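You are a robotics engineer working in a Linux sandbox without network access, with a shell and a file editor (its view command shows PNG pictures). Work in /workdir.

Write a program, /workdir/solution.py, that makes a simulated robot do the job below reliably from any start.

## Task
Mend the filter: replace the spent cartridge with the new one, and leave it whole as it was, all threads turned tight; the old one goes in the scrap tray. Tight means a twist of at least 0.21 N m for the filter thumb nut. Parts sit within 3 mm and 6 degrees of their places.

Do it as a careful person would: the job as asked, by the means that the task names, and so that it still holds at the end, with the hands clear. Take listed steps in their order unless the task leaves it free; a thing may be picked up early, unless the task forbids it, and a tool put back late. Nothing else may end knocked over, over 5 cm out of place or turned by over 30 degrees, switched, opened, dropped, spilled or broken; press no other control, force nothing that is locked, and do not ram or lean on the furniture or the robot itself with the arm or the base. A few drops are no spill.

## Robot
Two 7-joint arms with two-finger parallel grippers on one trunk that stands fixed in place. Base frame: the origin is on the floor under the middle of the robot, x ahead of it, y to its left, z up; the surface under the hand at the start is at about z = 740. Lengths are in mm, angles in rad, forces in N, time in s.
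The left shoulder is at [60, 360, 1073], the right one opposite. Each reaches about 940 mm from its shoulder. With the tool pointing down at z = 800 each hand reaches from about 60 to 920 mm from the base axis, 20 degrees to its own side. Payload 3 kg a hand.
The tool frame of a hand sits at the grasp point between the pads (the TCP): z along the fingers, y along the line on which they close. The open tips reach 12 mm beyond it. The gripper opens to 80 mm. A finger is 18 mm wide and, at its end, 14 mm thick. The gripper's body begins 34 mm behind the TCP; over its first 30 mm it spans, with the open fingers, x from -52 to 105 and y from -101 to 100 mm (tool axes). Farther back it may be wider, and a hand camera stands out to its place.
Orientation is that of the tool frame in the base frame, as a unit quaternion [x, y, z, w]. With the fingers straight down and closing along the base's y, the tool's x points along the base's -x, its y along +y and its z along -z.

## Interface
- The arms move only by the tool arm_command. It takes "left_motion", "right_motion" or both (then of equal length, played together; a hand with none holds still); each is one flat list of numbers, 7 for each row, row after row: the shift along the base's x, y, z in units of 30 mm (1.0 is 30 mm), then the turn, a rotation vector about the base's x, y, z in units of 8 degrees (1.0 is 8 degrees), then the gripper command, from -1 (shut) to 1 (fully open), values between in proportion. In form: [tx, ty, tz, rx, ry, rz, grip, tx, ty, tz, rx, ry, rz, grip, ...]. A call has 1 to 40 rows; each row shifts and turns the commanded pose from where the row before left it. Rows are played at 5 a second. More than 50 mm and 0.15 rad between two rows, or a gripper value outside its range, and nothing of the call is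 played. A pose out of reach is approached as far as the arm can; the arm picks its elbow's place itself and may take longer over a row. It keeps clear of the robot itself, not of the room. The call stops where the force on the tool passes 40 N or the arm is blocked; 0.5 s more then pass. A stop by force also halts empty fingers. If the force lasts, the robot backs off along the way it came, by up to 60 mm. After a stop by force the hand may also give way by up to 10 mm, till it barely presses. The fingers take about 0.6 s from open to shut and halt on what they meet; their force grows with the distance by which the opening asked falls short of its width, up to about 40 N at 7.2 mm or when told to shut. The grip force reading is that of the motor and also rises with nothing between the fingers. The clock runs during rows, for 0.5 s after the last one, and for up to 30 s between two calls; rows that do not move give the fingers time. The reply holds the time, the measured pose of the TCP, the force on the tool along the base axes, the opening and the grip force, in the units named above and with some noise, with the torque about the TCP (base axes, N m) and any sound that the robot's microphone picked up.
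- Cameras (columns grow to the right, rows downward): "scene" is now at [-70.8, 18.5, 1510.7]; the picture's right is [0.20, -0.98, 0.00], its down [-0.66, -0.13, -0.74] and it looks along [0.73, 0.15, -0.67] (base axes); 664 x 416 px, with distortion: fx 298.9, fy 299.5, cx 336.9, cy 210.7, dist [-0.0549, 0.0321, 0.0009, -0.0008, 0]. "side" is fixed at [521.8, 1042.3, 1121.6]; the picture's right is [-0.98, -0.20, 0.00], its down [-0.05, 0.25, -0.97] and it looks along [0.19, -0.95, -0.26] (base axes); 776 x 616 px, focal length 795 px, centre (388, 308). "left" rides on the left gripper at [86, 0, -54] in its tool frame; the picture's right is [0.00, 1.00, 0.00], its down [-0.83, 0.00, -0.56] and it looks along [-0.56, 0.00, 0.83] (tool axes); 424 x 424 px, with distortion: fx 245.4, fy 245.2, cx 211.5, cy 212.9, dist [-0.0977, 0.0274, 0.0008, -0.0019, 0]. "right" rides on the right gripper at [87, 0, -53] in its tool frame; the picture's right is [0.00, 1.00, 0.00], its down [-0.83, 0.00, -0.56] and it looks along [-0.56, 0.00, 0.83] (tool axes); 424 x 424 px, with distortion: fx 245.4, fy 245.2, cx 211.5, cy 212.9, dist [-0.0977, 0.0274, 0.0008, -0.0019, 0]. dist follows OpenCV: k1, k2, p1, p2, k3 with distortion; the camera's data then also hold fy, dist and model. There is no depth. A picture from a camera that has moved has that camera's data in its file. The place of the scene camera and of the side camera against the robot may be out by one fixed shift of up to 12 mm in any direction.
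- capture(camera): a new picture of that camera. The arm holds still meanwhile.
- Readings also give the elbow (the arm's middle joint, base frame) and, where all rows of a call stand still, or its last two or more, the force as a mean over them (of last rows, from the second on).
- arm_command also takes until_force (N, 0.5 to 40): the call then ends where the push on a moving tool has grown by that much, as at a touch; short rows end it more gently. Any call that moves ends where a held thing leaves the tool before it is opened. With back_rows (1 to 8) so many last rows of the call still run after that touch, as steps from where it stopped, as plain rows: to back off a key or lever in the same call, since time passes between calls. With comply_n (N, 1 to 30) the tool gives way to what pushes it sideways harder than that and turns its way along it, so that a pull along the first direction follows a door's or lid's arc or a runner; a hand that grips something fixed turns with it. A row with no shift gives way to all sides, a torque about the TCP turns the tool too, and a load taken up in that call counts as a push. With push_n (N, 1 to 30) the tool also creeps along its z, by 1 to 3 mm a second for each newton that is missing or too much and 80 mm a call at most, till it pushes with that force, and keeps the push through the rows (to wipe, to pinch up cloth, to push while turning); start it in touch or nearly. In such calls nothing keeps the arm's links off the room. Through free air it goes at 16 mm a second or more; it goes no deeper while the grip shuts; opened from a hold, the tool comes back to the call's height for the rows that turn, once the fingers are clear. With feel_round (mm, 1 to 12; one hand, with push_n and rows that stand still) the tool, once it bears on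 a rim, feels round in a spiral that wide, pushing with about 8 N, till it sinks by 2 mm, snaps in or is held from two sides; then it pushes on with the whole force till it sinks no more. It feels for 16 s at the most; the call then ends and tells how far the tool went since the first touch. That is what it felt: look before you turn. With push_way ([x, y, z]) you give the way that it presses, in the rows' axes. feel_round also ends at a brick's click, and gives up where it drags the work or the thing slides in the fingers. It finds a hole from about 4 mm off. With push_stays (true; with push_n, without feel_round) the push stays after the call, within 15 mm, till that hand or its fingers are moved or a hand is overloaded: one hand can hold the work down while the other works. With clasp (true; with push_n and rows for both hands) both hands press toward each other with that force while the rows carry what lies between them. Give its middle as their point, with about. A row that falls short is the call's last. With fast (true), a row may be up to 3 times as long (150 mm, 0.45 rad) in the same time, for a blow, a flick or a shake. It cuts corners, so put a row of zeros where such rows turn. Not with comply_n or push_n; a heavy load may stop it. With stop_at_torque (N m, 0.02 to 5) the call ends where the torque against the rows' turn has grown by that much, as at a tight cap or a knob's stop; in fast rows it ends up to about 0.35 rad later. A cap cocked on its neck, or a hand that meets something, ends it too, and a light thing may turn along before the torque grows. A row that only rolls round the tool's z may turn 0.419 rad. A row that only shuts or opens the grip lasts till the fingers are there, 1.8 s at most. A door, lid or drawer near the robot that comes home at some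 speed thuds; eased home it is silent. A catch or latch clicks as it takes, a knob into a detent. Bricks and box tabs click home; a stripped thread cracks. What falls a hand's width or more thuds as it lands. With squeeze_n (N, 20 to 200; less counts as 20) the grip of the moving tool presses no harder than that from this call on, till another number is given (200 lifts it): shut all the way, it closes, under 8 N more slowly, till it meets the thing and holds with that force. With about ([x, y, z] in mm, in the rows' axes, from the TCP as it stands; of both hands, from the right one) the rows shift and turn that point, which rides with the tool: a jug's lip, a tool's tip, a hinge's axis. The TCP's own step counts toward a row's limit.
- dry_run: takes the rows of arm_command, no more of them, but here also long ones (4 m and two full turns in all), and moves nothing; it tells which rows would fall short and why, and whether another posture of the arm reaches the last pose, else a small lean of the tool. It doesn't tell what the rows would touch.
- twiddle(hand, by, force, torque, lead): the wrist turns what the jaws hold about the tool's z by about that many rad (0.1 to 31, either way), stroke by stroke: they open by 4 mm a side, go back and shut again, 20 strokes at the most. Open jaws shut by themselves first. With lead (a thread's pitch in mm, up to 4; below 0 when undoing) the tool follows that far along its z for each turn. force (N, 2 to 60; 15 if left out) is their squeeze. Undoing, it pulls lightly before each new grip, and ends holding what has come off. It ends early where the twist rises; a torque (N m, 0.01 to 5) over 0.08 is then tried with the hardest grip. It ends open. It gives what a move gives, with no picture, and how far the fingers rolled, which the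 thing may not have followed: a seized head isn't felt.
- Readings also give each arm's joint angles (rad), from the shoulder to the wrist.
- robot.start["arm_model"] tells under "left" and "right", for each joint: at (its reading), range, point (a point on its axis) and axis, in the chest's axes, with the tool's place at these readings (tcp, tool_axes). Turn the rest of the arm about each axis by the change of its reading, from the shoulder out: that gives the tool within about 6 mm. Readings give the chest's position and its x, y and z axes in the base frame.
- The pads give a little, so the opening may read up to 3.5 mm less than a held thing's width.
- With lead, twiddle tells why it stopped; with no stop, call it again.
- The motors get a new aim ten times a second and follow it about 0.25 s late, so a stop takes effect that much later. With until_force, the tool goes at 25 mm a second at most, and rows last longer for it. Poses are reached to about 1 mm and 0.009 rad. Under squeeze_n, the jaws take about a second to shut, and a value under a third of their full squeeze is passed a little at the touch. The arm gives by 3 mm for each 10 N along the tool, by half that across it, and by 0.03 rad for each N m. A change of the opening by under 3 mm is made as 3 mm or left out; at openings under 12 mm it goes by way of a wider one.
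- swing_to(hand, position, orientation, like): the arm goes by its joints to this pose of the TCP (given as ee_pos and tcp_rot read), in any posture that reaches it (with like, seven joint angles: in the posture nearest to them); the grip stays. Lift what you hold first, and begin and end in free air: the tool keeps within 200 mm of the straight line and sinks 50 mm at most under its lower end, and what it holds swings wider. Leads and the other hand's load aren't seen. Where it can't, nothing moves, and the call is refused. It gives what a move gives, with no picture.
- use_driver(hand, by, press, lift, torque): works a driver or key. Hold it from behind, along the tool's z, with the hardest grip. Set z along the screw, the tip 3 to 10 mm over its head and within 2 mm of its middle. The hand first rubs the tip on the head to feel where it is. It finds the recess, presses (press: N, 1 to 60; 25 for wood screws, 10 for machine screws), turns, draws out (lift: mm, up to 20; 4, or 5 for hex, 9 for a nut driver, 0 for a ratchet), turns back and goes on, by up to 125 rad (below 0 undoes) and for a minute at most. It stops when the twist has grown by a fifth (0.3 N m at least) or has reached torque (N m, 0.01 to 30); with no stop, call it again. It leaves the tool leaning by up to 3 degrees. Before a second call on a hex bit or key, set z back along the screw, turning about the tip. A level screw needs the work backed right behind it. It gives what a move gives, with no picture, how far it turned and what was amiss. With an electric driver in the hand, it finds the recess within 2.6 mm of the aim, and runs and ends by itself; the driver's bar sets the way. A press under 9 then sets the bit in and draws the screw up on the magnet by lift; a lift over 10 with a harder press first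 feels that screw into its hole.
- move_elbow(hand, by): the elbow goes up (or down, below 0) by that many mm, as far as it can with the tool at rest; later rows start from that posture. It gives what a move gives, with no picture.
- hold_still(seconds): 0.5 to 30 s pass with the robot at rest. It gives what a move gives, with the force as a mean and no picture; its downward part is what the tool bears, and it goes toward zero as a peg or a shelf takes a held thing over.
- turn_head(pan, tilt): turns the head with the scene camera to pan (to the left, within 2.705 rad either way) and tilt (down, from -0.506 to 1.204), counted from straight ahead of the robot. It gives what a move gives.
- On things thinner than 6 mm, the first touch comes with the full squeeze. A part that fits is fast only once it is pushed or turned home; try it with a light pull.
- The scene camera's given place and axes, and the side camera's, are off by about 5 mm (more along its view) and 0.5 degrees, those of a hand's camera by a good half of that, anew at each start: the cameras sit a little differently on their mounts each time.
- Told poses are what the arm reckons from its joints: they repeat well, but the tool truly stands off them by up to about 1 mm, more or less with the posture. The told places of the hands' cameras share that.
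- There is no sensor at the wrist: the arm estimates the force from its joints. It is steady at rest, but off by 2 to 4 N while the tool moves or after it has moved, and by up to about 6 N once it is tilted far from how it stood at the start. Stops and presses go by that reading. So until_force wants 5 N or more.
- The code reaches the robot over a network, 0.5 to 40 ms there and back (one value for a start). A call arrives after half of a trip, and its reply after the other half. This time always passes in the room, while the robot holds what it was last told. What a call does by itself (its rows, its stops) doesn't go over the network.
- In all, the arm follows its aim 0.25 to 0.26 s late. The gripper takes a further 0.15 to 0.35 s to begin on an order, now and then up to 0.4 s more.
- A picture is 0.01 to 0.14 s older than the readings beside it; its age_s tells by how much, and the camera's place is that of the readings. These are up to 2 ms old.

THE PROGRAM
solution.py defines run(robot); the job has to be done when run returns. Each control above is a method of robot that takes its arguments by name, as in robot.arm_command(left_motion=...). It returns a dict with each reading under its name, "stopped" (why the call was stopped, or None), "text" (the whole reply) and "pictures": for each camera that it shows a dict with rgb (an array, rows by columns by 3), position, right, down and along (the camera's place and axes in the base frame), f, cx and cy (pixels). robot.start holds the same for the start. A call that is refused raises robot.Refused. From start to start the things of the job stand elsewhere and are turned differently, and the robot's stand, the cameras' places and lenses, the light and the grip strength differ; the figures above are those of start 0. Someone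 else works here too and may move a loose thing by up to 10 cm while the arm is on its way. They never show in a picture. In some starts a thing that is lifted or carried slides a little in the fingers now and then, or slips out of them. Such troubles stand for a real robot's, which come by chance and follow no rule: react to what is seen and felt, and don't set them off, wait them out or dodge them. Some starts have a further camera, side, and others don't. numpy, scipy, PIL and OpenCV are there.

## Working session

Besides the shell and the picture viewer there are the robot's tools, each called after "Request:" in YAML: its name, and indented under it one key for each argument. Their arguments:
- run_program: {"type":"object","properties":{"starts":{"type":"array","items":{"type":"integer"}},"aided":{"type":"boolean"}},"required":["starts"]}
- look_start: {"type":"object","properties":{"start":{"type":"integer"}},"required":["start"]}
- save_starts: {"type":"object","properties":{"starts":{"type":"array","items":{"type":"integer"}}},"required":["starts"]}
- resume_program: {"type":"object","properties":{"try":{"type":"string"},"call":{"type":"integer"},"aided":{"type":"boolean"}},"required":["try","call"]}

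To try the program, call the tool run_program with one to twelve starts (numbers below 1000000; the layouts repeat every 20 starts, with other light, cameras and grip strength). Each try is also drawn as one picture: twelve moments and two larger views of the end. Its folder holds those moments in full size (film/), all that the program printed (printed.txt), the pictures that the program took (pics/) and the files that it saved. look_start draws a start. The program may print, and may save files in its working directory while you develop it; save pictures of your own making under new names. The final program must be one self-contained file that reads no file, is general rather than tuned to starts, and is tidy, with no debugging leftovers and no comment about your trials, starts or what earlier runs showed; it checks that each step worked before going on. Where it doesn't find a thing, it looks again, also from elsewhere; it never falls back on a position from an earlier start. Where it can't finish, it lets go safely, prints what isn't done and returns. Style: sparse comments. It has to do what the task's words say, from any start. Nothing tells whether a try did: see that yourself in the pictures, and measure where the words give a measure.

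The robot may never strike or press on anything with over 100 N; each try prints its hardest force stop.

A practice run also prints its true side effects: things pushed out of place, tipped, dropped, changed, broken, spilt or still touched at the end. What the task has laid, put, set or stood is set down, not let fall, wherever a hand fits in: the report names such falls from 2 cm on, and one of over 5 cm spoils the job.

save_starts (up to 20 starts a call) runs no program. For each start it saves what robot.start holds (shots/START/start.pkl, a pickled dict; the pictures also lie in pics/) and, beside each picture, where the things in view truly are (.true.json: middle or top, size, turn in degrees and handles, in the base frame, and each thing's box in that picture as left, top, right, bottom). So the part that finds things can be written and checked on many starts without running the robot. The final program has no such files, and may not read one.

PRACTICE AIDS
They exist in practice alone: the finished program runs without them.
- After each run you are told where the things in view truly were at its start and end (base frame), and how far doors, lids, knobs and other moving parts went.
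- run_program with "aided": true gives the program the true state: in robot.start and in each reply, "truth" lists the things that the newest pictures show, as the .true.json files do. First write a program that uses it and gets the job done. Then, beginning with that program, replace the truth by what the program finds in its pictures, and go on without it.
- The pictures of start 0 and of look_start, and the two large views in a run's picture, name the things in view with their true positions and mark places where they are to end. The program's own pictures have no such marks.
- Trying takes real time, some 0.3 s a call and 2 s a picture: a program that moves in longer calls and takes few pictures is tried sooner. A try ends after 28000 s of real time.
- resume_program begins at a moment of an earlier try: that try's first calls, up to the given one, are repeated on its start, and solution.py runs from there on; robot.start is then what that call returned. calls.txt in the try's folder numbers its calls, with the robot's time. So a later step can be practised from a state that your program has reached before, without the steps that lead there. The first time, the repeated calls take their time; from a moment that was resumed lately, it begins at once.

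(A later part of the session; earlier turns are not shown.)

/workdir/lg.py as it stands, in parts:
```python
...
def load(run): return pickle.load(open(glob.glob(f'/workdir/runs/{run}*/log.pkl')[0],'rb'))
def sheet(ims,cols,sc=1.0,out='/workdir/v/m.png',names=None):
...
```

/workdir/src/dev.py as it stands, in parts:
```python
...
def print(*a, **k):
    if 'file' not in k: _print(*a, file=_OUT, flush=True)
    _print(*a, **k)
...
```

View /workdir/runs/058_start190/film.png

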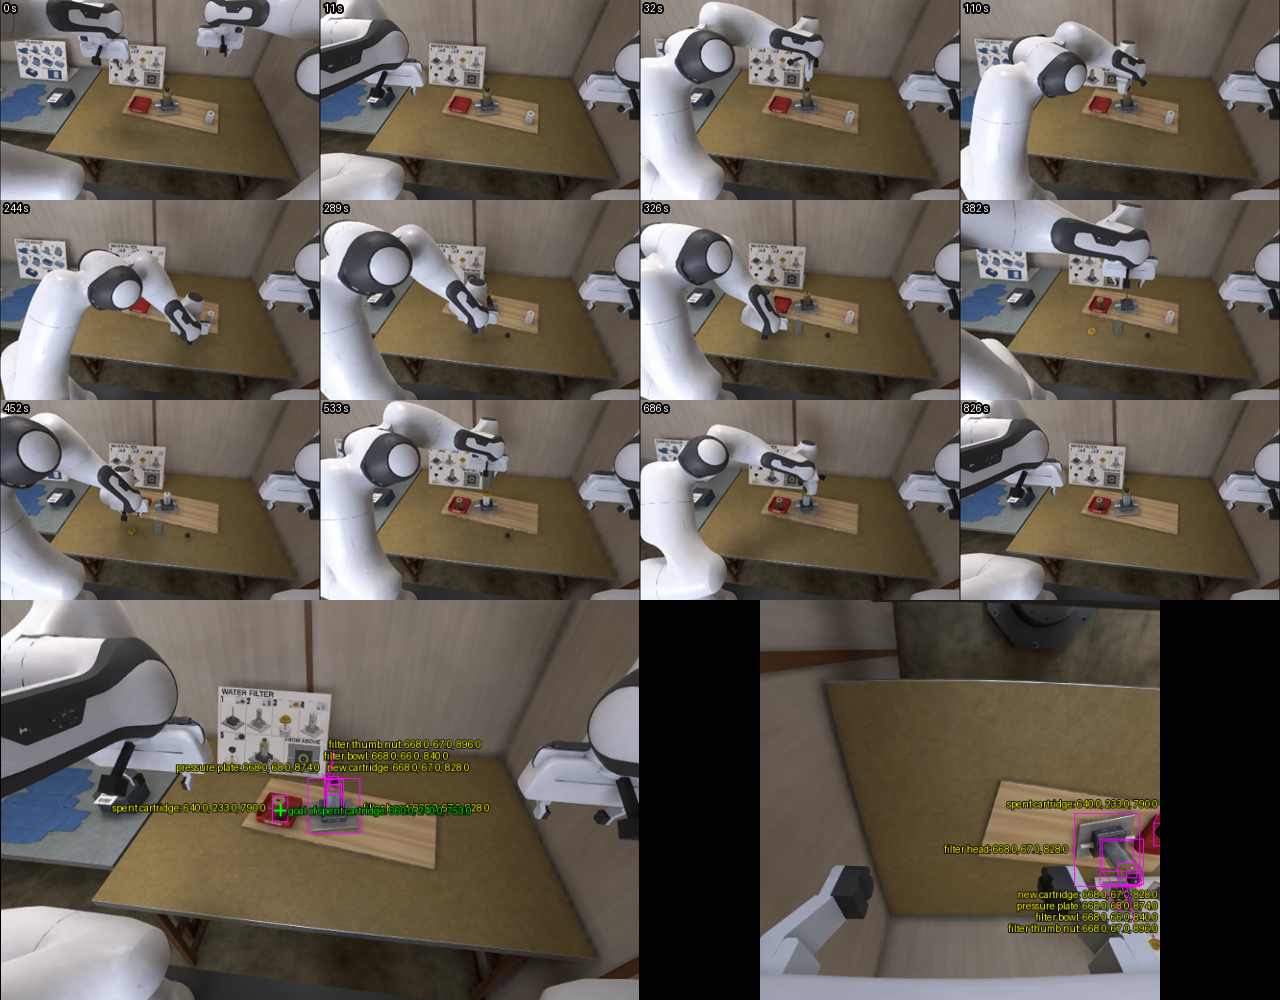

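```bash
cd /workdir && ls runs/058_start190 && tail -60 runs/058_start190/calls.txt | cut -c1-220
```

```text
calls.txt
film
film.png
pics
printed.txt
solution.py
243 589.5 s arm_command
244 589.6 s capture
245 591.4 s arm_command
246 591.4 s dry_run
247 592.4 s arm_command
248 599.5 s arm_command
249 599.5 s capture
250 599.5 s capture
251 600.2 s arm_command
252 601.2 s arm_command
253 603.5 s arm_command
254 604.2 s arm_command
255 605.7 s arm_command
256 606.8 s arm_command
257 608.0 s arm_command
258 610.1 s arm_command
259 610.1 s capture
260 614.0 s arm_command
261 614.0 s capture
262 616.2 s arm_command
263 616.2 s capture
264 618.4 s arm_command
265 620.3 s arm_command
266 686.2 s twiddle
267 748.9 s twiddle
268 784.4 s twiddle
269 785.5 s arm_command
270 786.6 s arm_command
271 787.5 s arm_command
272 787.5 s capture
273 791.3 s arm_command
274 791.3 s capture
275 793.6 s arm_command
276 793.6 s capture
277 795.9 s arm_command
278 797.8 s arm_command
279 798.5 s arm_command
280 799.3 s arm_command
281 800.0 s arm_command
282 800.7 s arm_command
283 801.4 s arm_command
284 802.1 s arm_command
285 802.8 s arm_command
286 803.5 s arm_command
287 805.2 s arm_command
288 805.9 s arm_command
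289 806.6 s arm_command
290 807.3 s arm_command
291 808.0 s arm_command
292 808.7 s arm_command
293 809.5 s arm_command
294 810.6 s arm_command
295 811.5 s arm_command
296 814.7 s arm_command
297 814.7 s capture
298 820.0 s arm_command
299 820.0 s capture
300 821.9 s arm_command
301 821.9 s capture
302 826.2 s arm_command
```

```bash
cd /workdir && cat src/dev.py && cat drops4.py && cat lg.py && cat t71.py && cat t60.py | head -60
```

```text
# ================================================================ development harness
import pickle, sys, traceback, time, random
np.set_printoptions(precision=1, suppress=True, linewidth=200)
_T, _LOG, _J, _MOV = {}, [], {}, []
_NM = {'thumb nut': 'filter thumb nut', 'bowl': 'filter bowl', 'board': 'filter parts board'}
def _truth(th): return _T.get(_NM.get(th.name, th.name))
def _err(th, pose=None):
    pose = th.pose if pose is None else pose
    if pose is None: return f'{th.name}: none'
    t = _truth(th); s = f'{th.name} {pose[:3]} lean {lean_of(pose):.0f} az {azimuth(pose[3:]):.0f}'
    return s + (f" err {pose[:3] - t['centre']} true tilt {t['tilt']}" if t else '')
def _clock():
    j = _J['job']; return max(a.reply['clock'] for a in j.arms)
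_OUT = None
def _say(*a): print(f'[{_clock():6.0f}]', *a, file=_OUT, flush=True)
_print = print
def print(*a, **k):
    if 'file' not in k: _print(*a, file=_OUT, flush=True)
    _print(*a, **k)
class _Robot:
    def __init__(s, r): s._r = r; s.Refused = r.Refused; s.start = r.start; s.drop = None
    def __getattr__(s, n):
        f = getattr(s._r, n)
        def g(**k):
            if n == 'arm_command' and s.drop is not None and _J['job'].arm.part:
                arm = _J['job'].arm; key = arm.side + '_motion'; rows = np.reshape(k[key], (-1, 7))
                d = np.cumsum(np.linalg.norm(rows[:, :3], axis=1) * 30)
                if d[-1] > s.drop and 'until_force' not in k:
                    i = int(np.searchsorted(d, s.drop)); rows = rows[:i + 3].copy(); w = (arm.reading('gripper_width') + 12) / 40 - 1
                    rows[max(i - 1, 0):, 6] = min(w, 1); s.drop = None
                    r = f(**{key: rows.ravel().tolist()}); r['stopped'] = 'the held thing left the tool'; _say('INJECTED drop of', arm.part.name, r[arm.side + '_ee_pos'])
                    return r
                s.drop -= d[-1]
            r = f(**k)
            for t in r.get('truth', []): _T[t['name']] = t
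            if n not in ('capture', 'dry_run'): _MOV.append((r['clock'], sys._getframe(1).f_code.co_name, {h: (r[h + '_ee_pos'], r[h + '_joint angles'], r[h + '_elbow'], r[h + '_ft_force'], r[h + '_gripper_width']) for h in ('left', 'right')}))
            if n == 'move_elbow' and len(_MOV) > 1: _say('ELBOW', k['hand'], np.round(_MOV[-2][2][k['hand']][2]), np.round(_MOV[-1][2][k['hand']][2]))
            if n == 'swing_to' and len(_MOV) > 1: _say('SWING', k['hand'], _MOV[-2][2][k['hand']][:2])
            if n == 'capture':
                fr = sys._getframe(1); tags = []
                while fr and len(tags) < 6:
                    if fr.f_code.co_name not in ('look', 'peer', 'w', 'persist', 'run', '_run'): tags.append(fr.f_code.co_name + (':' + fr.f_locals['part'].name if getattr(fr.f_locals.get('part'), 'name', None) else ''))
                    fr = fr.f_back
                j = _J['job']; b = j.bench
                _LOG.append(dict(tag=' '.join(tags[:2]), pic=r['pictures'][k['camera']], truth=r.get('truth'), all=dict(_T), w=float(j.arm.reading('gripper_width')), hand=k['camera'], mount=j.arm.mount,
                                 p=j.arm.reading('ee_pos'), q=j.arm.reading('tcp_rot'), hold=j.arm.hold, clock=_clock(), stack=[p.name for p in b.stack],
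                                 poses={t.name: None if t.pose is None else t.pose.copy() for t in (b.board, b.head, b.tray, *b.parts)}))
            elif n == 'dry_run':
                if 'every row' not in r['text']: _say('  dry:', r['text'][:110].replace('\n', ' '))
            elif (r.get('stopped') and 'as was asked' not in r['stopped']) or 'heard' in r.get('text', ''):
                h = _J['job'].arm.side; _say('  stop:', n, r['stopped'], r[h + '_ee_pos'], r[h + '_ft_force'], [l for l in r['text'].split('\n') if 'heard' in l])
            return r
        return g
def _wrap(cls, name, show):
    f = getattr(cls, name)
    def w(self, *a, **k):
        r = f(self, *a, **k); m = show(self, r, *a)
        if m: _say(name, m)
        return r
    setattr(cls, name, w)
_wrap(Job, 'calibrate', lambda j, r: f'{j.arm.side} {j.arm.mount[:3]} {np.degrees(j.arm.mount[3:]).round(2).tolist()} {_err(j.bench.head)}')
_wrap(Job, 'examine', lambda j, r, p, *g: f'#{len(_LOG)} {r} {_err(p)}')
_wrap(Job, 'weigh', lambda j, r, p, v, m: f'  {r.score:.2f} lean {lean_of(r.pose):.0f}')
_wrap(Job, 'examine_rod', lambda j, r, p: f'#{len(_LOG)} {r} {_err(p)} head {j.bench.head.pose[:2]}')
_wrap(Job, 'height_on_rod', lambda j, r, p, v: f'  {r.score:.2f} rise {r.pose[2] - p.seat:.0f}' if len(v) == 3 else None)
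_wrap(Job, 'choose_grasp', lambda j, r, p, *w: f'  {j.arm.side} ' + ('none' if r is None else f'{r.at} {r.angles} open {r.opening:.0f}'))
_wrap(Job, 'check_hold', lambda j, r: f'  {j.arm.hold[:3]} {j.upright_tilt():.1f}' + (f" true {j.arm.turn.inv().apply(_truth(j.arm.part)['centre'] - j.arm.reading('ee_pos'))}" if _T else ''))
_wrap(Job, 'placing', lambda j, r, *a: f'  {r[0]} {r[1]}')
_wrap(Arm, 'lower', lambda a, r, g, s: f'  above {r:.1f} z {a.at[2]:.1f} F {a.reading("ft_force")}' if r else None)
_wrap(Job, 'twist', lambda j, r: _J.setdefault('tw', []).append(round(float(r), 2)))
_wrap(Job, 'pull_tight', lambda j, r: f"{r} {_J.pop('tw')}")
_wrap(Job, 'turn_over', lambda j, r: f'{j.arm.side} {j.arm.hold}')
_lifted = Job.lifted
def _lift(self, part):
    _lifted(self, part); n = _J.setdefault('n', {}); n[part.name] = n.get(part.name, 0) + 1
    self.robot.drop = _J['rng'].uniform(*_DROPS[part.name, n[part.name]]) if (part.name, n[part.name]) in _DROPS else None
Job.lifted = _lift
_DROPS = {}
_run = run
def run(robot):
    global _OUT; _OUT = open('dev.txt', 'w')
    init = Job.__init__
    def keep(self, r): init(self, r); _J['job'] = self
    Job.__init__ = keep; _J['rng'] = random.Random(str(robot.start['left_ee_pos']) + str(_DROPS))
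    for t in robot.start.get('truth', []): _T[t['name']] = t
    t0 = time.process_time()
    try: _run(_Robot(robot))
    except Exception: print(traceback.format_exc()[-1500:])
    finally:
        pickle.dump(_LOG, open('log.pkl', 'wb')); pickle.dump(_MOV, open('mov.pkl', 'wb')); print('cpu', round(time.process_time() - t0), 'pics', len(_LOG))
        sys.stdout.flush()
_DROPS.update({('new cartridge',1):(40,200),('thumb nut',1):(60,250),('pressure plate',1):(80,250),('bowl',2):(80,300)})
import pickle, glob, cv2, numpy as np, sys
def load(run): return pickle.load(open(glob.glob(f'/workdir/runs/{run}*/log.pkl')[0],'rb'))
def sheet(ims,cols,sc=1.0,out='/workdir/v/m.png',names=None):
    L=[]
    for k,im in enumerate(ims):
        if im.dtype!=np.uint8: im=np.clip(im,0,255).astype(np.uint8)
        if im.ndim==2: im=np.dstack([im]*3)
        im=cv2.resize(im,None,fx=sc,fy=sc,interpolation=cv2.INTER_AREA if sc<1 else cv2.INTER_CUBIC).copy()
        if names: cv2.putText(im,names[k],(3,12),0,0.4,(0,255,255),1)
        L.append(im)
    h=max(i.shape[0] for i in L); w=max(i.shape[1] for i in L)
    W=np.zeros((h*((len(L)+cols-1)//cols),w*min(cols,len(L)),3),np.uint8)
    for k,i in enumerate(L): W[k//cols*h:k//cols*h+i.shape[0],k%cols*w:k%cols*w+i.shape[1]]=i
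    cv2.imwrite(out,W[...,::-1])
from t60 import *
import pickle, cv2
from lg import sheet
import final as F
out=pickle.load(open('lying.pkl','rb')); res=[]
for f,k,a,b in out:
    j=job_of(b,0); B=j.bench; part=B.bowl
    views=[View(e['pic'],np.zeros(6) if e['mount'] is None else e['mount'],e['w']) for e in (a,b)]
    guess=part.pose
    matches=B.search(part,views[0],guess)
    vs=[B.unexplained(v,part) for v in views]
    matches=[m for m in matches if apart(m.pose,guess)<30]+B.search(part,vs[1],guess,30)
    s,pose=j.weigh(part,vs,matches)
    if not 30<lean_of(pose)<150 or s<0.4: continue
    res.append((f,k,a,b,pose,s))
pickle.dump(res,open('lying2.pkl','wb')); print(len(res))
from t38 import *
from lg import load
def job_of(e,k):
    j=Job(R(k)); B=j.bench
    for t in (B.board,B.head,B.tray,*B.parts): t.pose=None if e['poses'][t.name] is None else e['poses'][t.name].copy()
    B.stack=[p for p in (B.spent,B.new,B.plate,B.bowl,B.nut) if p.name in e['stack']]
    return j
if __name__=='__main__':
    L=load('043_start12'); e=L[43]; j=job_of(e,12); b=j.bench
    print(e['tag'],{k:None if v is None else v[:3].round() for k,v in e['poses'].items()})
    for arm in j.arms:
        print(arm.side,[(g.angles.tolist(),round(g.cost)) for g,_ in zip(j.clear_grasps(arm,b.new,b.new.pose),range(6))])
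    print(pick(j,b.new)); arm=j.arm; print(j.upright_tilt(),release_tilt(b.new,j.upright_tilt()))
    for spot in j.free_spots(b.new,35,45):
        out=[]
        for yaw in sorted(arm.windings(spot,*ALL_ROUND),key=lambda y:arm.awkward(spot,y,35))[:12]:
            ang=np.array([yaw,35]); pose=turned(orientation(*ang),arm.hold); at=np.r_[spot[:2],740+37.5]-pose[:3]
            out.append((int(yaw),round(b.rise(arm.points(at,ang,62,False),6,0),1),int(arm.spans(at,ang))))
        print(spot[:2],out[:8])
```

```bash
cd /workdir && cut -c1-200 runs/057_start18/dev.txt | tail -90
```

```text
[   582] weigh   0.82 lean 90
[   582] examine #52 True new cartridge [ 475.9 -188.1  761. ] lean 90 az 9 err [-0.1  0.9  0. ] true tilt 90
[   588] choose_grasp   right [ 499.1 -184.6  761. ] [  8.5 -45. ] open 68
[   599]   stop: arm_command stopped in row 3 (right hand): the held thing left the tool; the commanded pose is now the measured one [502.7, -174.0, 795.5] [3.3, -0.1, 5.4] []
Setback: the new cartridge slipped out
[   616] weigh   0.82 lean 90
[   616] examine #58 True new cartridge [ 479.7 -164.5  761. ] lean 90 az 22 err [-0.3  0.5  0. ] true tilt 90
[   621] choose_grasp   right [ 495.1 -158.3  766.3] [  1.8 -45. ] open 78
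[   638] check_hold   [19.6 -0.  26.4] 44.8 true [ 6.3 -1.3 13.7]
[   642] check_hold   [34.5 -0.1 41.2] 44.8 true [ 7.  -1.4 13.1]
[   659] lower   above 10.5 z 843.1 F [0.8 1.5 0. ]
[   663] ELBOW right [ 205. -166. 1292.] [ 237. -219. 1308.]
[   670] ELBOW right [ -22. -407. 1385.] [ -22. -407. 1386.]
[   672] SWING right ([459.5, -264.3, 1062.8], [0.394, -0.543, -0.15, 2.698, -0.183, 0.733, 0.29])
[   676] ELBOW left [-107.  525. 1300.] [-145.  386. 1326.]
[   689] height_on_rod   0.51 rise 0
[   689] height_on_rod   0.51 rise 0
[   689] examine_rod #67 True new cartridge [653.9   3.8 828.5] lean 0 az 0 err [-0.1 -0.2  0.5] true tilt 180 head [653.9   3.8]
[   699] weigh   0.70 lean 0
[   699] examine #70 True pressure plate [376.8 -80.9 748. ] lean 0 az 0 err [-0.2  0.1  0. ] true tilt 0
[   699] choose_grasp   left [376.8 -80.9 760. ] [0. 0.] open 50
[   720] check_hold   [ 0.2  0.  12.7] 0.0 true [ 0.5  0.3 13.6]
[   732] lower   above 13.0 z 887.7 F [-1.  -0.8  1.1]
[   742] height_on_rod   0.65 rise 0
[   742] height_on_rod   0.66 rise 0
[   742] examine_rod #77 True pressure plate [653.9   4.1 874. ] lean 0 az 0 err [-0.1  0.1  0. ] true tilt 0 head [653.9   4.1]
[   754] weigh   0.57 lean 0
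[   754] examine #80 True bowl [456.8  49.5 788.5] lean 0 az 0 err [ 0.8 -0.5 -0.5] true tilt 0
[   754] choose_grasp   left [456.8  49.5 825. ] [0. 0.] open 80
[   762] INJECTED drop of bowl [645.0, 5.6, 1009.4]
Setback: the bowl slipped out
[   778] height_on_rod   -0.04 rise 74
[   778] examine_rod #85 False bowl: none head [653.8   3.8]
[   789] weigh   0.32 lean 90
[   795] weigh   0.28 lean 90
[   802] weigh   0.32 lean 90
[   802] examine #92 False bowl: none
[   812] height_on_rod   -0.03 rise 63
[   812] examine_rod #95 False bowl: none head [653.6   4.1]
[   824] weigh   0.34 lean 90
[   829] weigh   0.30 lean 90
[   836] weigh   0.31 lean 90
[   836] examine #102 False bowl: none
[   841] ELBOW right [-146. -398. 1323.] [-146. -398. 1323.]
[   859] weigh   0.22 lean 90
[   866] weigh   0.22 lean 90
[   866] examine #108 False bowl: none
[   872] examine #109 False bowl: none
[   892] examine #111 False bowl: none
[   907] weigh   0.29 lean 90
[   913] weigh   0.31 lean 90
[   913] examine #117 False bowl: none
[   924] examine #119 False bowl: none
[   928] examine #121 False bowl: none
[   952] weigh   0.21 lean 90
[   960] weigh   0.22 lean 90
[   960] examine #127 False bowl: none
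[   970] weigh   0.21 lean 90
[   978] weigh   0.20 lean 90
[   986] weigh   0.22 lean 90
[   986] examine #133 False bowl: none
[  1008] ELBOW right [ -72. -420. 1366.] [ -72. -420. 1366.]
[  1009] SWING right ([385.4, -272.0, 1138.0], [0.375, -0.712, -0.091, 2.546, -0.061, 1.306, 0.323])
[  1012] ELBOW right [-132. -408. 1333.] [-132. -408. 1333.]
[  1013] SWING right ([341.8, -328.0, 1147.7], [0.213, -0.904, -0.073, 2.63, -0.058, 1.414, 0.176])
[  1015] ELBOW left [-147.  304. 1319.] [-148.  368. 1325.]
[  1023] weigh   0.31 lean 90
[  1028] weigh   0.28 lean 90
[  1035] weigh   0.30 lean 90
[  1035] examine #141 False bowl: none
[  1044] height_on_rod   -0.03 rise 72
[  1044] examine_rod #144 False bowl: none head [653.9   4.1]
[  1056] weigh   0.37 lean 90
[  1062] weigh   0.27 lean 90
[  1069] weigh   0.31 lean 90
[  1069] examine #151 False bowl: none
[  1086] weigh   0.19 lean 90
[  1094] weigh   0.18 lean 90
[  1098] examine #156 False bowl: none
[  1104] ELBOW left [-146.  289. 1316.] [-149.  317. 1321.]
[  1108] ELBOW right [-123. -397. 1341.] [-123. -396. 1341.]
[  1110] ELBOW right [-107. -408. 1350.] [-107. -408. 1349.]
[  1111] SWING right ([364.8, -362.2, 1066.0], [0.192, -0.812, -0.187, 2.784, -0.145, 1.161, -0.539])
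[  1152] examine #161 False bowl: none
[  1177] weigh   0.21 lean 90
[  1186] weigh   0.20 lean 90
[  1194] weigh   0.23 lean 90
[  1194] examine #168 False bowl: none
Stopped, because the bowl was not found. Not done: fit the bowl; screw the thumb nut tight; see that the spent cartridge is still in the tray
cpu 155 pics 169
```

```bash
cd /workdir && cat > t80.py <<'E'
from lg import *
L=load('057_start18')
for k in range(81,104):
    e=L[k]; t=e['all'].get('filter bowl'); print(k,e['tag'],e['hand'],np.round(e['p']), t and (t['centre'],t['tilt']))
ks=[85,86,87,88,89,90,91,95,96,97,98,99]
sheet([L[k]['pic']['rgb'] for k in ks],4,0.8,names=[f"{k} {L[k]['tag']}" for k in ks])
E
python t80.py
```

```text
81 confirm:bowl approach:bowl left [457.  50. 825.] ([456.0, 50.0, 789.0], 0)
82 examine_rod:bowl locate:bowl left [ 643.   20. 1019.] ([565.0, 20.0, 797.0], 124)
83 examine_rod:bowl locate:bowl left [642. -12. 995.] ([565.0, 20.0, 797.0], 124)
84 examine_rod:bowl locate:bowl left [651.   4. 993.] ([565.0, 20.0, 797.0], 124)
85 overview lookouts left [ 433.  -32. 1109.] ([565.0, 20.0, 797.0], 124)
86 examine:bowl comb:bowl left [594.  21. 962.] ([565.0, 20.0, 797.0], 124)
87 examine:bowl comb:bowl left [520.  19. 863.] ([565.0, 20.0, 797.0], 124)
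88 examine:bowl comb:bowl left [584.  19. 961.] ([565.0, 20.0, 797.0], 124)
89 examine:bowl comb:bowl left [545. -21. 860.] ([565.0, 20.0, 797.0], 124)
90 examine:bowl comb:bowl left [585.  19. 961.] ([565.0, 20.0, 797.0], 124)
91 examine:bowl comb:bowl left [544.  58. 860.] ([565.0, 20.0, 797.0], 124)
92 examine_rod:bowl comb:bowl left [ 643.   19. 1018.] ([565.0, 20.0, 797.0], 124)
93 examine_rod:bowl comb:bowl left [643. -14. 995.] ([565.0, 20.0, 797.0], 124)
94 examine_rod:bowl comb:bowl left [650.   4. 974.] ([565.0, 20.0, 797.0], 124)
95 lookouts comb:bowl left [ 328.  -49. 1039.] ([565.0, 20.0, 797.0], 124)
96 examine:bowl comb:bowl left [590.  26. 982.] ([565.0, 20.0, 797.0], 124)
97 examine:bowl comb:bowl left [520.  18. 881.] ([565.0, 20.0, 797.0], 124)
98 examine:bowl comb:bowl left [585.  17. 962.] ([565.0, 20.0, 797.0], 124)
99 examine:bowl comb:bowl left [545. -21. 860.] ([565.0, 20.0, 797.0], 124)
100 examine:bowl comb:bowl left [586.  19. 962.] ([565.0, 20.0, 797.0], 124)
101 examine:bowl comb:bowl left [545.  58. 860.] ([565.0, 20.0, 797.0], 124)
102 lookouts comb:bowl right [ 355. -327. 1100.] ([565.0, 20.0, 797.0], 124)
103 examine:bowl comb:bowl right [ 664. -288.  981.] ([565.0, 20.0, 797.0], 124)
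```

View /workdir/v/m.png

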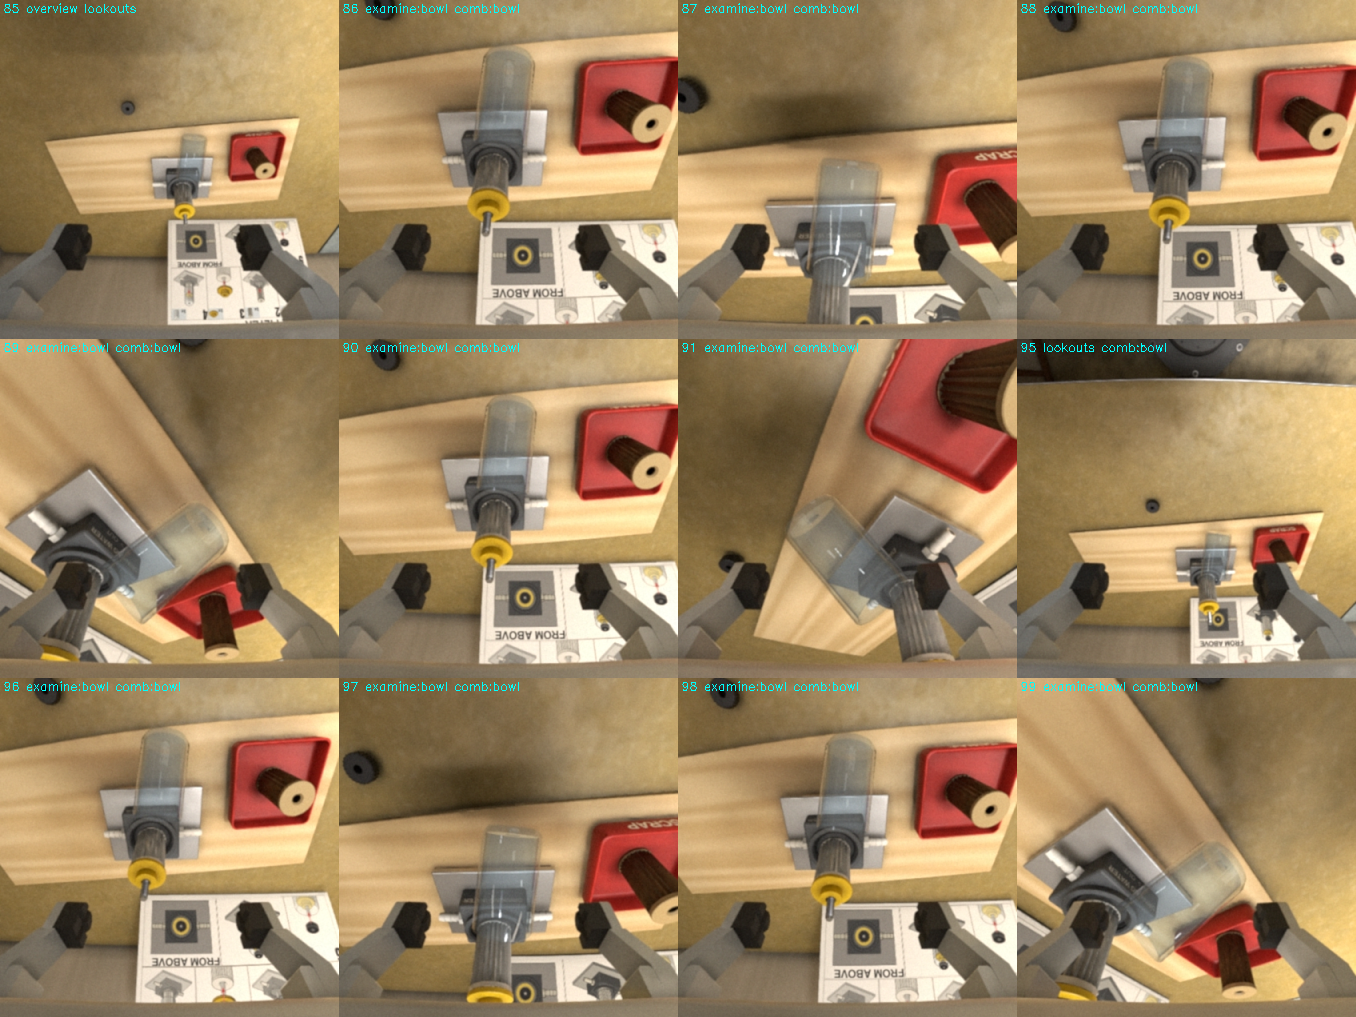

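```bash
cd /workdir && for r in 029 033 034 036 045 046 054 058; do for d in runs/${r}_start*; do s=$(grep -h "Setback\|Stopped" $d/printed.txt | sed 's/Setback: the //' | cut -c1-60 | tr '\n' ';'); [ -n "$s" ] && echo "$d: $s"; done; done; cut -c1-200 runs/057_start16/dev.txt | tail -50
```

```text
runs/029_start101: new cartridge slipped out;new cartridge slipped out;
runs/029_start106: right arm fell short;right arm fell short;right arm fell short;right arm fell short;right arm fell short;right arm fell short;right arm fell short;right arm fell short;right arm fell short;right arm fell short;right arm fell short;right arm fell short;Stopped, because the right arm fell short. Not done: fit the;
runs/029_start109: right arm fell short;new cartridge has moved;fingers missed the new cartridge;fingers missed the new cartridge;hand met something at the new cartridge;fingers missed the new cartridge;new cartridge has moved;fingers missed the new cartridge;hand met something at the new cartridge;hand met something at the new cartridge;hand met something at the new cartridge;Stopped, because the hand met something at the new cartridge;
runs/033_start112: new cartridge has moved;Setback: stopped in row 10 (left hand): the arm was blocked ;Setback: stopped in row 10 (left hand): the arm was blocked ;Setback: stopped in row 10 (left hand): the arm was blocked ;Setback: stopped in row 10 (left hand): the arm was blocked ;Setback: stopped in row 10 (left hand): the arm was blocked ;Setback: stopped in row 10 (left hand): the arm was blocked ;Setback: stopped in row 10 (left hand): the arm was blocked ;Setback: stopped in row 10 (left hand): the arm was blocked ;Setback: stopped in row 10 (left hand): the arm was blocked ;Setback: stopped in row 10 (left hand): the arm was blocked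 ;Setback: stopped in row 10 (left hand): the arm was blocked ;Stopped, because stopped in row 10 (left hand): the arm was ;
runs/033_start113: new cartridge slipped out;
runs/033_start114: bowl slipped out;
runs/033_start129: bowl slipped out;thumb nut has moved;thumb nut slipped out;
runs/034_start112: new cartridge has moved;
runs/034_start121: new cartridge slipped out;
runs/034_start124: Setback: stopped in row 15 (left hand): the arm was blocked ;
runs/034_start128: pressure plate has moved;
runs/045_start151: bowl has moved;
runs/045_start152: pressure plate has moved;
runs/045_start153: thumb nut slipped out;new cartridge slipped out;
runs/045_start156: new cartridge slipped out;
runs/046_start158: bowl slipped out;bowl hangs askew on the rod;bowl hangs askew on the rod;bowl hangs askew on the rod;bowl hangs askew on the rod;bowl hangs askew on the rod;bowl slipped out;new cartridge slipped out;new cartridge slipped out;
runs/046_start160: spent cartridge slipped out;new cartridge slipped out;
runs/046_start161: pressure plate has moved;bowl slipped out;
runs/046_start162: pressure plate has moved;
runs/046_start163: bowl slipped out;
runs/046_start166: new cartridge slipped out;
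runs/046_start189: new cartridge slipped out;
runs/054_start171: new cartridge has moved;Setback: stopped (right hand): the arm was blocked (forearm ;pressure plate slipped out;
runs/054_start172: new cartridge slipped out;
runs/054_start174: bowl slipped out;
runs/054_start178: spent cartridge slipped out;
runs/054_start180: bowl slipped out;
runs/058_start184: thumb nut has moved;
runs/058_start191: new cartridge has moved;
Setback: there was no room to take the pressure plate
[   540] ELBOW left [ 320.  273. 1250.] [ 309.  256. 1257.]
[   543] weigh   0.90 lean 0
[   543] examine #45 True pressure plate [648.6 -30.7 765. ] lean 0 az 0 err [ 0.6 -0.7 -3. ] true tilt 0
[   543] choose_grasp   left none
[   543] choose_grasp   left none
[   543] choose_grasp   left none
[   543] choose_grasp   left none
[   543] choose_grasp   left none
[   543] choose_grasp   left none
Setback: there was no room to take the pressure plate
[   571] weigh   0.87 lean 0
[   571] examine #48 True pressure plate [649.  -30.7 765. ] lean 0 az 0 err [ 1.  -0.7 -3. ] true tilt 0
[   571] choose_grasp   left none
[   571] choose_grasp   left none
[   571] choose_grasp   left none
[   571] choose_grasp   left none
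[   571] choose_grasp   left none
[   571] choose_grasp   left none
Setback: there was no room to take the pressure plate
[   596] weigh   0.89 lean 0
[   596] examine #51 True pressure plate [648.7 -30.6 765. ] lean 0 az 0 err [ 0.7 -0.6 -3. ] true tilt 0
[   596] choose_grasp   left none
[   596] choose_grasp   left none
[   596] choose_grasp   left none
[   596] choose_grasp   left none
[   596] choose_grasp   left none
[   596] choose_grasp   left none
Setback: there was no room to take the pressure plate
[   618] ELBOW left [ 320.  272. 1249.] [ 311.  257. 1256.]
[   621] weigh   0.90 lean 0
[   621] examine #54 True pressure plate [649. -31. 765.] lean 0 az 0 err [ 1. -1. -3.] true tilt 0
[   621] choose_grasp   left none
[   621] choose_grasp   left none
[   621] choose_grasp   left none
[   621] choose_grasp   left none
[   621] choose_grasp   left none
[   621] choose_grasp   left none
Setback: there was no room to take the pressure plate
[   646] weigh   0.90 lean 0
[   646] examine #57 True pressure plate [648.8 -30.3 765. ] lean 0 az 0 err [ 0.8 -0.3 -3. ] true tilt 0
[   646] choose_grasp   left none
[   646] choose_grasp   left none
[   646] choose_grasp   left none
[   646] choose_grasp   left none
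[   646] choose_grasp   left none
[   646] choose_grasp   left none
Setback: there was no room to take the pressure plate
Stopped, because there was no room to take the pressure plate. Not done: take off the pressure plate; put the spent cartridge in the scrap tray; fit the new cartridge; fit the pressure plate; fit the 
cpu 207 pics 57
```

```bash
cd /workdir && cut -c1-200 runs/057_start9/dev.txt | tail -90
```

```text
[    46] calibrate left [-0.6 -0.3  2. ] [0.1, 0.2, 0.05] filter head [676.  -32.9 749. ] lean 90 az 99 err [ -0.    0.1 -79. ] true tilt 0
[    54] height_on_rod   0.73 rise 0
[    54] height_on_rod   0.76 rise 0
[    54] examine_rod #11 True thumb nut [676.2 -32.4 896. ] lean 0 az 0 err [0.2 0.6 0. ] true tilt 0 head [676.2 -32.4]
[   200]   stop: twiddle it has come off its thread and is still held [675.6, -32.7, 917.4] [-3.0, 0.9, -0.3] []
[   247] placing   [421.4 207.2 754.5] [ 0.  -0.4]
[   248] INJECTED drop of thumb nut [631.4, 20.7, 892.1]
Setback: the thumb nut slipped out
[   266] weigh   0.39 lean 90
[   272] weigh   0.33 lean 45
[   280] weigh   0.39 lean 90
[   280] examine #18 False thumb nut: none
[   288] weigh   0.25 lean 180
[   295] examine #22 False thumb nut: none
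[   305] height_on_rod   0.03 rise 0
[   305] height_on_rod   0.02 rise 0
[   305] examine_rod #25 False thumb nut: none head [677.8 -35.5]
[   318] weigh   0.34 lean 180
[   324] weigh   0.42 lean 102
[   331] weigh   0.27 lean 45
[   331] examine #32 False thumb nut: none
[   347] weigh   0.41 lean 100
[   354] weigh   0.30 lean 101
[   354] examine #38 False thumb nut: none
[   382] ELBOW left [-147.  301. 1318.] [-150.  345. 1323.]
[   395] weigh   0.36 lean 90
[   397] examine #44 False thumb nut: none
[   447] calibrate right [-2.2  1.7 -1.6] [-0.01, 0.07, -0.07] filter head [677.9 -35.1 749. ] lean 90 az 99 err [  0.9   0.9 -79. ] true tilt 0
[   453] examine #55 False thumb nut: none
[   471] ELBOW right [ -67. -429. 1366.] [ -67. -428. 1366.]
[   472] SWING right ([387.7, -273.1, 1138.0], [0.421, -0.709, -0.129, 2.541, -0.091, 1.306, 0.346])
[   475] ELBOW right [-132. -406. 1333.] [-131. -406. 1334.]
[   477] SWING right ([342.5, -328.4, 1147.6], [0.204, -0.901, -0.066, 2.628, -0.056, 1.412, 0.169])
[   486] weigh   0.36 lean 180
[   492] weigh   0.41 lean 165
[   492] examine #60 True thumb nut [637.8  97.2 765.4] lean 165 az 83 err [-2.2  4.2  1.4] true tilt 90
[   492] choose_grasp   left none
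[   492] choose_grasp   left none
[   492] choose_grasp   left none
[   492] choose_grasp   left [637.5  95.5 771.8] [0. 0.] open 55
[   511] height_on_rod   0.17 rise 6
[   521] lower   above 15.9 z 907.9 F [-0.3  0.   0.7]
[   523] examine_rod #63 True bowl [677.2 -35.4 847.4] lean 0 az 0 err [ 0.2 -1.4  2.4] true tilt 4 head [677.2 -35.4]
[   523] choose_grasp   left [677.2 -35.4 883.9] [0. 0.] open 80
[   530] placing   [466.5  30.4 824.6] [ 0.  -0.2]
[   546] lower   above 19.1 z 827.7 F [-2.4  1.9  0.1]
Setback: there was no room to take the thumb nut
[   566] weigh   0.38 lean 90
[   572] weigh   0.30 lean 90
[   572] ELBOW left [ 328.  331. 1257.] [ 301.  264. 1271.]
[   581] weigh   0.27 lean 167
[   581] examine #71 False thumb nut: none
[   596] examine #74 False thumb nut: none
[   619] examine #78 False thumb nut: none
[   630] ELBOW left [-135.  460. 1315.] [-145.  414. 1322.]
[   639] weigh   0.26 lean 45
[   646] weigh   0.32 lean 167
[   653] weigh   0.32 lean 90
[   653] examine #84 False thumb nut: none
[   716] weigh   0.20 lean 90
[   725] examine #93 False thumb nut: none
[   743] ELBOW right [ -72. -417. 1366.] [ -71. -417. 1367.]
[   745] SWING right ([386.9, -273.5, 1137.9], [0.36, -0.707, -0.082, 2.543, -0.052, 1.306, 0.311])
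[   748] ELBOW right [-132. -405. 1333.] [-131. -405. 1334.]
[   749] SWING right ([342.6, -328.5, 1147.6], [0.202, -0.902, -0.068, 2.63, -0.051, 1.412, 0.169])
[   758] weigh   0.34 lean 90
[   764] weigh   0.22 lean 180
[   764] ELBOW left [ 327.  320. 1257.] [ 318.  298. 1263.]
[   772] weigh   0.35 lean 90
[   772] examine #100 False thumb nut: none
[   780] weigh   0.27 lean 90
[   788] weigh   0.25 lean 45
[   795] weigh   0.31 lean 90
[   795] examine #106 False thumb nut: none
[   806] examine #108 False thumb nut: none
[   829] examine #110 False thumb nut: none
[   850] examine #112 False thumb nut: none
[   856] ELBOW right [-147. -301. 1319.] [-149. -343. 1323.]
[   909] examine #118 False thumb nut: none
Stopped, because the thumb nut was not found. Not done: take off the thumb nut; take off the bowl; take off the pressure plate; put the spent cartridge in the scrap tray; fit the new cartridge; fit th
cpu 147 pics 118
```

```bash
cd /workdir && cat > t80.py <<'E'
from lg import *
L=load('057_start16'); M=load('057_start9')
e=L[44]; print({k:(v['centre'],v['tilt']) for k,v in e['all'].items()}, e['stack'], e['poses'])
e=M[59]; print({k:(v['centre'],v['tilt']) for k,v in e['all'].items()}, e['stack'], e['poses'])
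ims=[L[k] for k in (42,43,44)]+[M[k] for k in (11,12,13,14,15,58,59,66,67)]
sheet([e['pic']['rgb'] for e in ims],4,0.8,names=[f"{e['tag']}" for e in ims])
E
python t80.py
```

```text
Traceback (most recent call last):
  File "/workdir/t80.py", line 3, in <module>
    e=L[44]; print({k:(v['centre'],v['tilt']) for k,v in e['all'].items()}, e['stack'], e['poses'])
                       ~^^^^^^^^^^
KeyError: 'centre'
```

View /workdir/v/m.png

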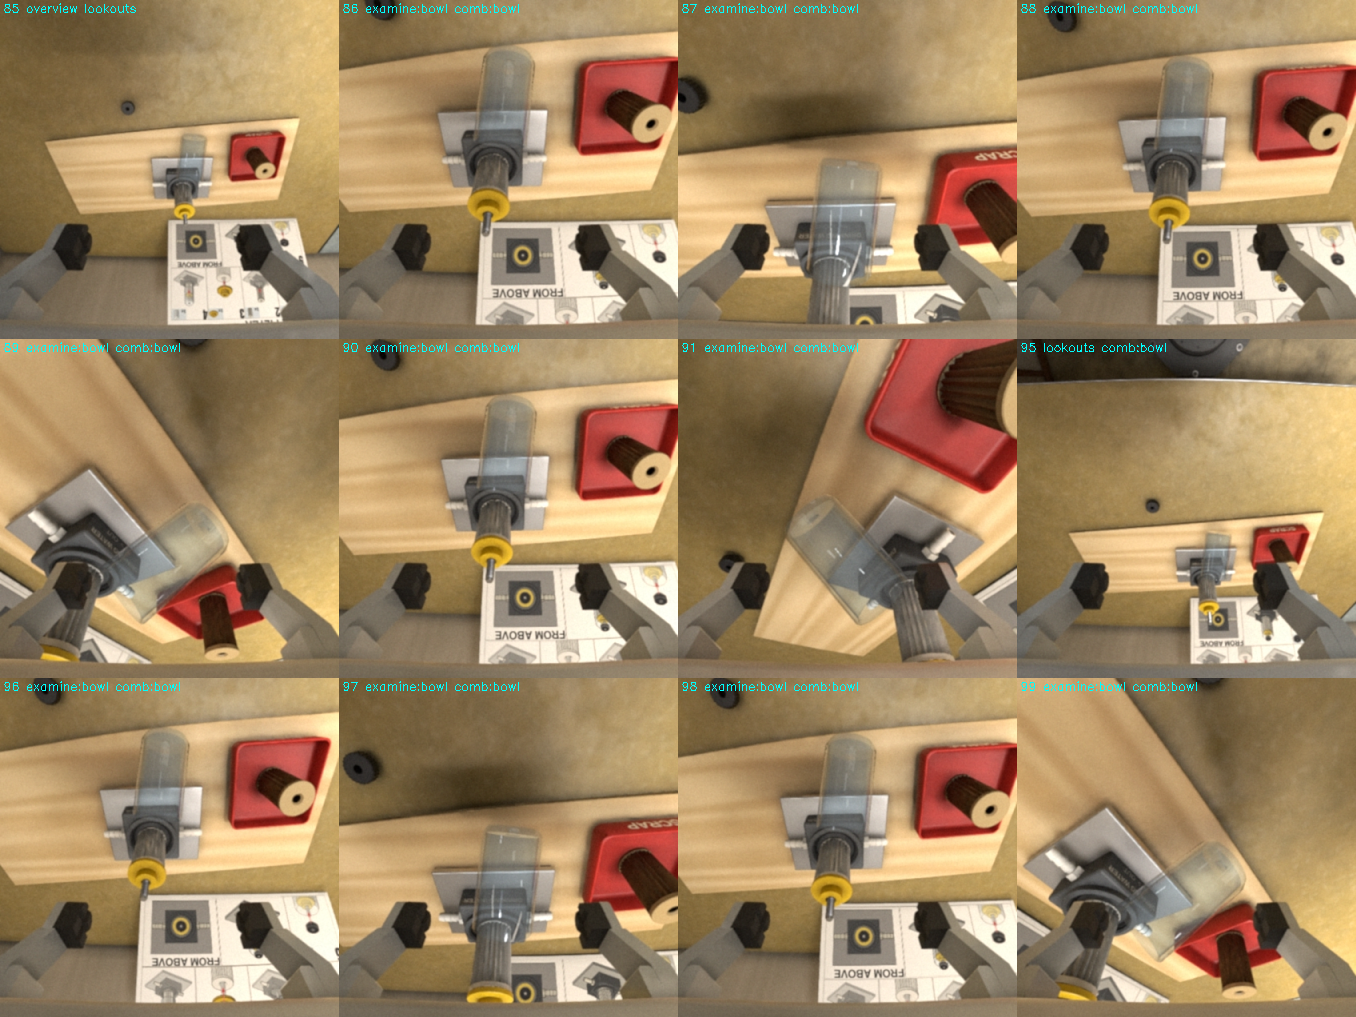

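```bash
cd /workdir && sed -i "s/(v\['centre'\],v\['tilt'\])/(v.get('centre'),v.get('tilt'))/g" t80.py && python t80.py
```

```text
{'filter head': ([691.0, -87.0, 828.0], 0), 'new cartridge': ([579.0, -275.0, 786.0], 0), 'pressure plate': ([648.0, -30.0, 768.0], 0), 'filter bowl': ([509.0, 18.0, 789.0], 0), 'filter thumb nut': ([484.0, -149.0, 748.0], 0), 'spent cartridge': ([691.0, -86.0, 828.0], 0), 'scrap': (None, None), 'scrap tray': ([639.0, 139.0, 764.0], 0), 'filter parts board': ([690.0, -59.0, 744.0], 0), 'water filter leaflet': ([968.0, 128.0, 873.0], 0)} ['spent cartridge'] {'board': array([ 6.92742560e+02, -6.28971012e+01,  7.40000000e+02, -4.80977445e-02,
        9.98842634e-01,  0.00000000e+00]), 'filter head': array([ 6.91420906e+02, -8.61552042e+01,  7.49000000e+02, -2.05398352e-01,
        9.78678454e-01,  0.00000000e+00]), 'scrap tray': array([6.39404480e+02, 1.38531727e+02, 7.49000000e+02, 9.99103478e-01,
       4.23348540e-02, 0.00000000e+00]), 'thumb nut': array([ 4.86334036e+02, -1.47218216e+02,  7.46495276e+02, -1.49273487e-03,
        1.99999676e-03,  9.99996886e-01]), 'bowl': array([ 5.08981409e+02,  1.82917779e+01,  7.88751017e+02, -9.85472319e-04,
       -7.99984202e-03,  9.99967515e-01]), 'pressure plate': array([648.79715795, -30.69404744, 765.        ,   0.        ,
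         0.        ,   1.        ]), 'spent cartridge': array([691.42090649, -86.15520421, 828.5       ,   0.        ,
         0.        ,   1.        ]), 'new cartridge': array([ 576.80454032, -274.24062225,  786.5       ,    0.        ,
          0.        ,    1.        ])}
{'filter head': ([677.0, -36.0, 828.0], 0), 'new cartridge': ([475.0, -125.0, 760.0], 90), 'pressure plate': ([677.0, -35.0, 874.0], 0), 'filter bowl': ([677.0, -34.0, 845.0], 4), 'filter thumb nut': ([640.0, 93.0, 764.0], 90), 'spent cartridge': ([677.0, -35.0, 828.0], 0), 'scrap': (None, None), 'scrap tray': ([593.0, 159.0, 764.0], 0), 'filter parts board': ([651.0, -38.0, 744.0], 0), 'water filter leaflet': ([922.0, 204.0, 873.0], 0), 'label': ([558.0, 685.0, 815.0], 0), 'label feeder': ([601.0, 685.0, 777.0], 0)} ['spent cartridge', 'pressure plate', 'bowl'] {'board': array([ 6.52101641e+02, -2.92177937e+01,  7.40000000e+02, -8.40233440e-02,
        9.96463786e-01,  0.00000000e+00]), 'filter head': array([ 6.77919159e+02, -3.51280651e+01,  7.49000000e+02, -1.52408571e-01,
        9.88317574e-01,  0.00000000e+00]), 'scrap tray': array([5.93521937e+02, 1.57639807e+02, 7.49000000e+02, 9.95495881e-01,
       9.48047991e-02, 0.00000000e+00]), 'thumb nut': array([638.73959912,  97.59374567, 757.        ,   0.        ,
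         0.        ,   1.        ]), 'bowl': array([677.91915902, -35.12806508, 839.5       ,   0.        ,
         0.        ,   1.        ]), 'pressure plate': array([677.91915902, -35.12806508, 874.        ,   0.        ,
         0.        ,   1.        ]), 'spent cartridge': array([677.91915902, -35.12806508, 828.5       ,   0.        ,
         0.        ,   1.        ]), 'new cartridge': array([ 4.75522421e+02, -1.25011646e+02,  7.61000000e+02,  9.67055623e-01,
        2.54565164e-01,  6.12323400e-17])}
```

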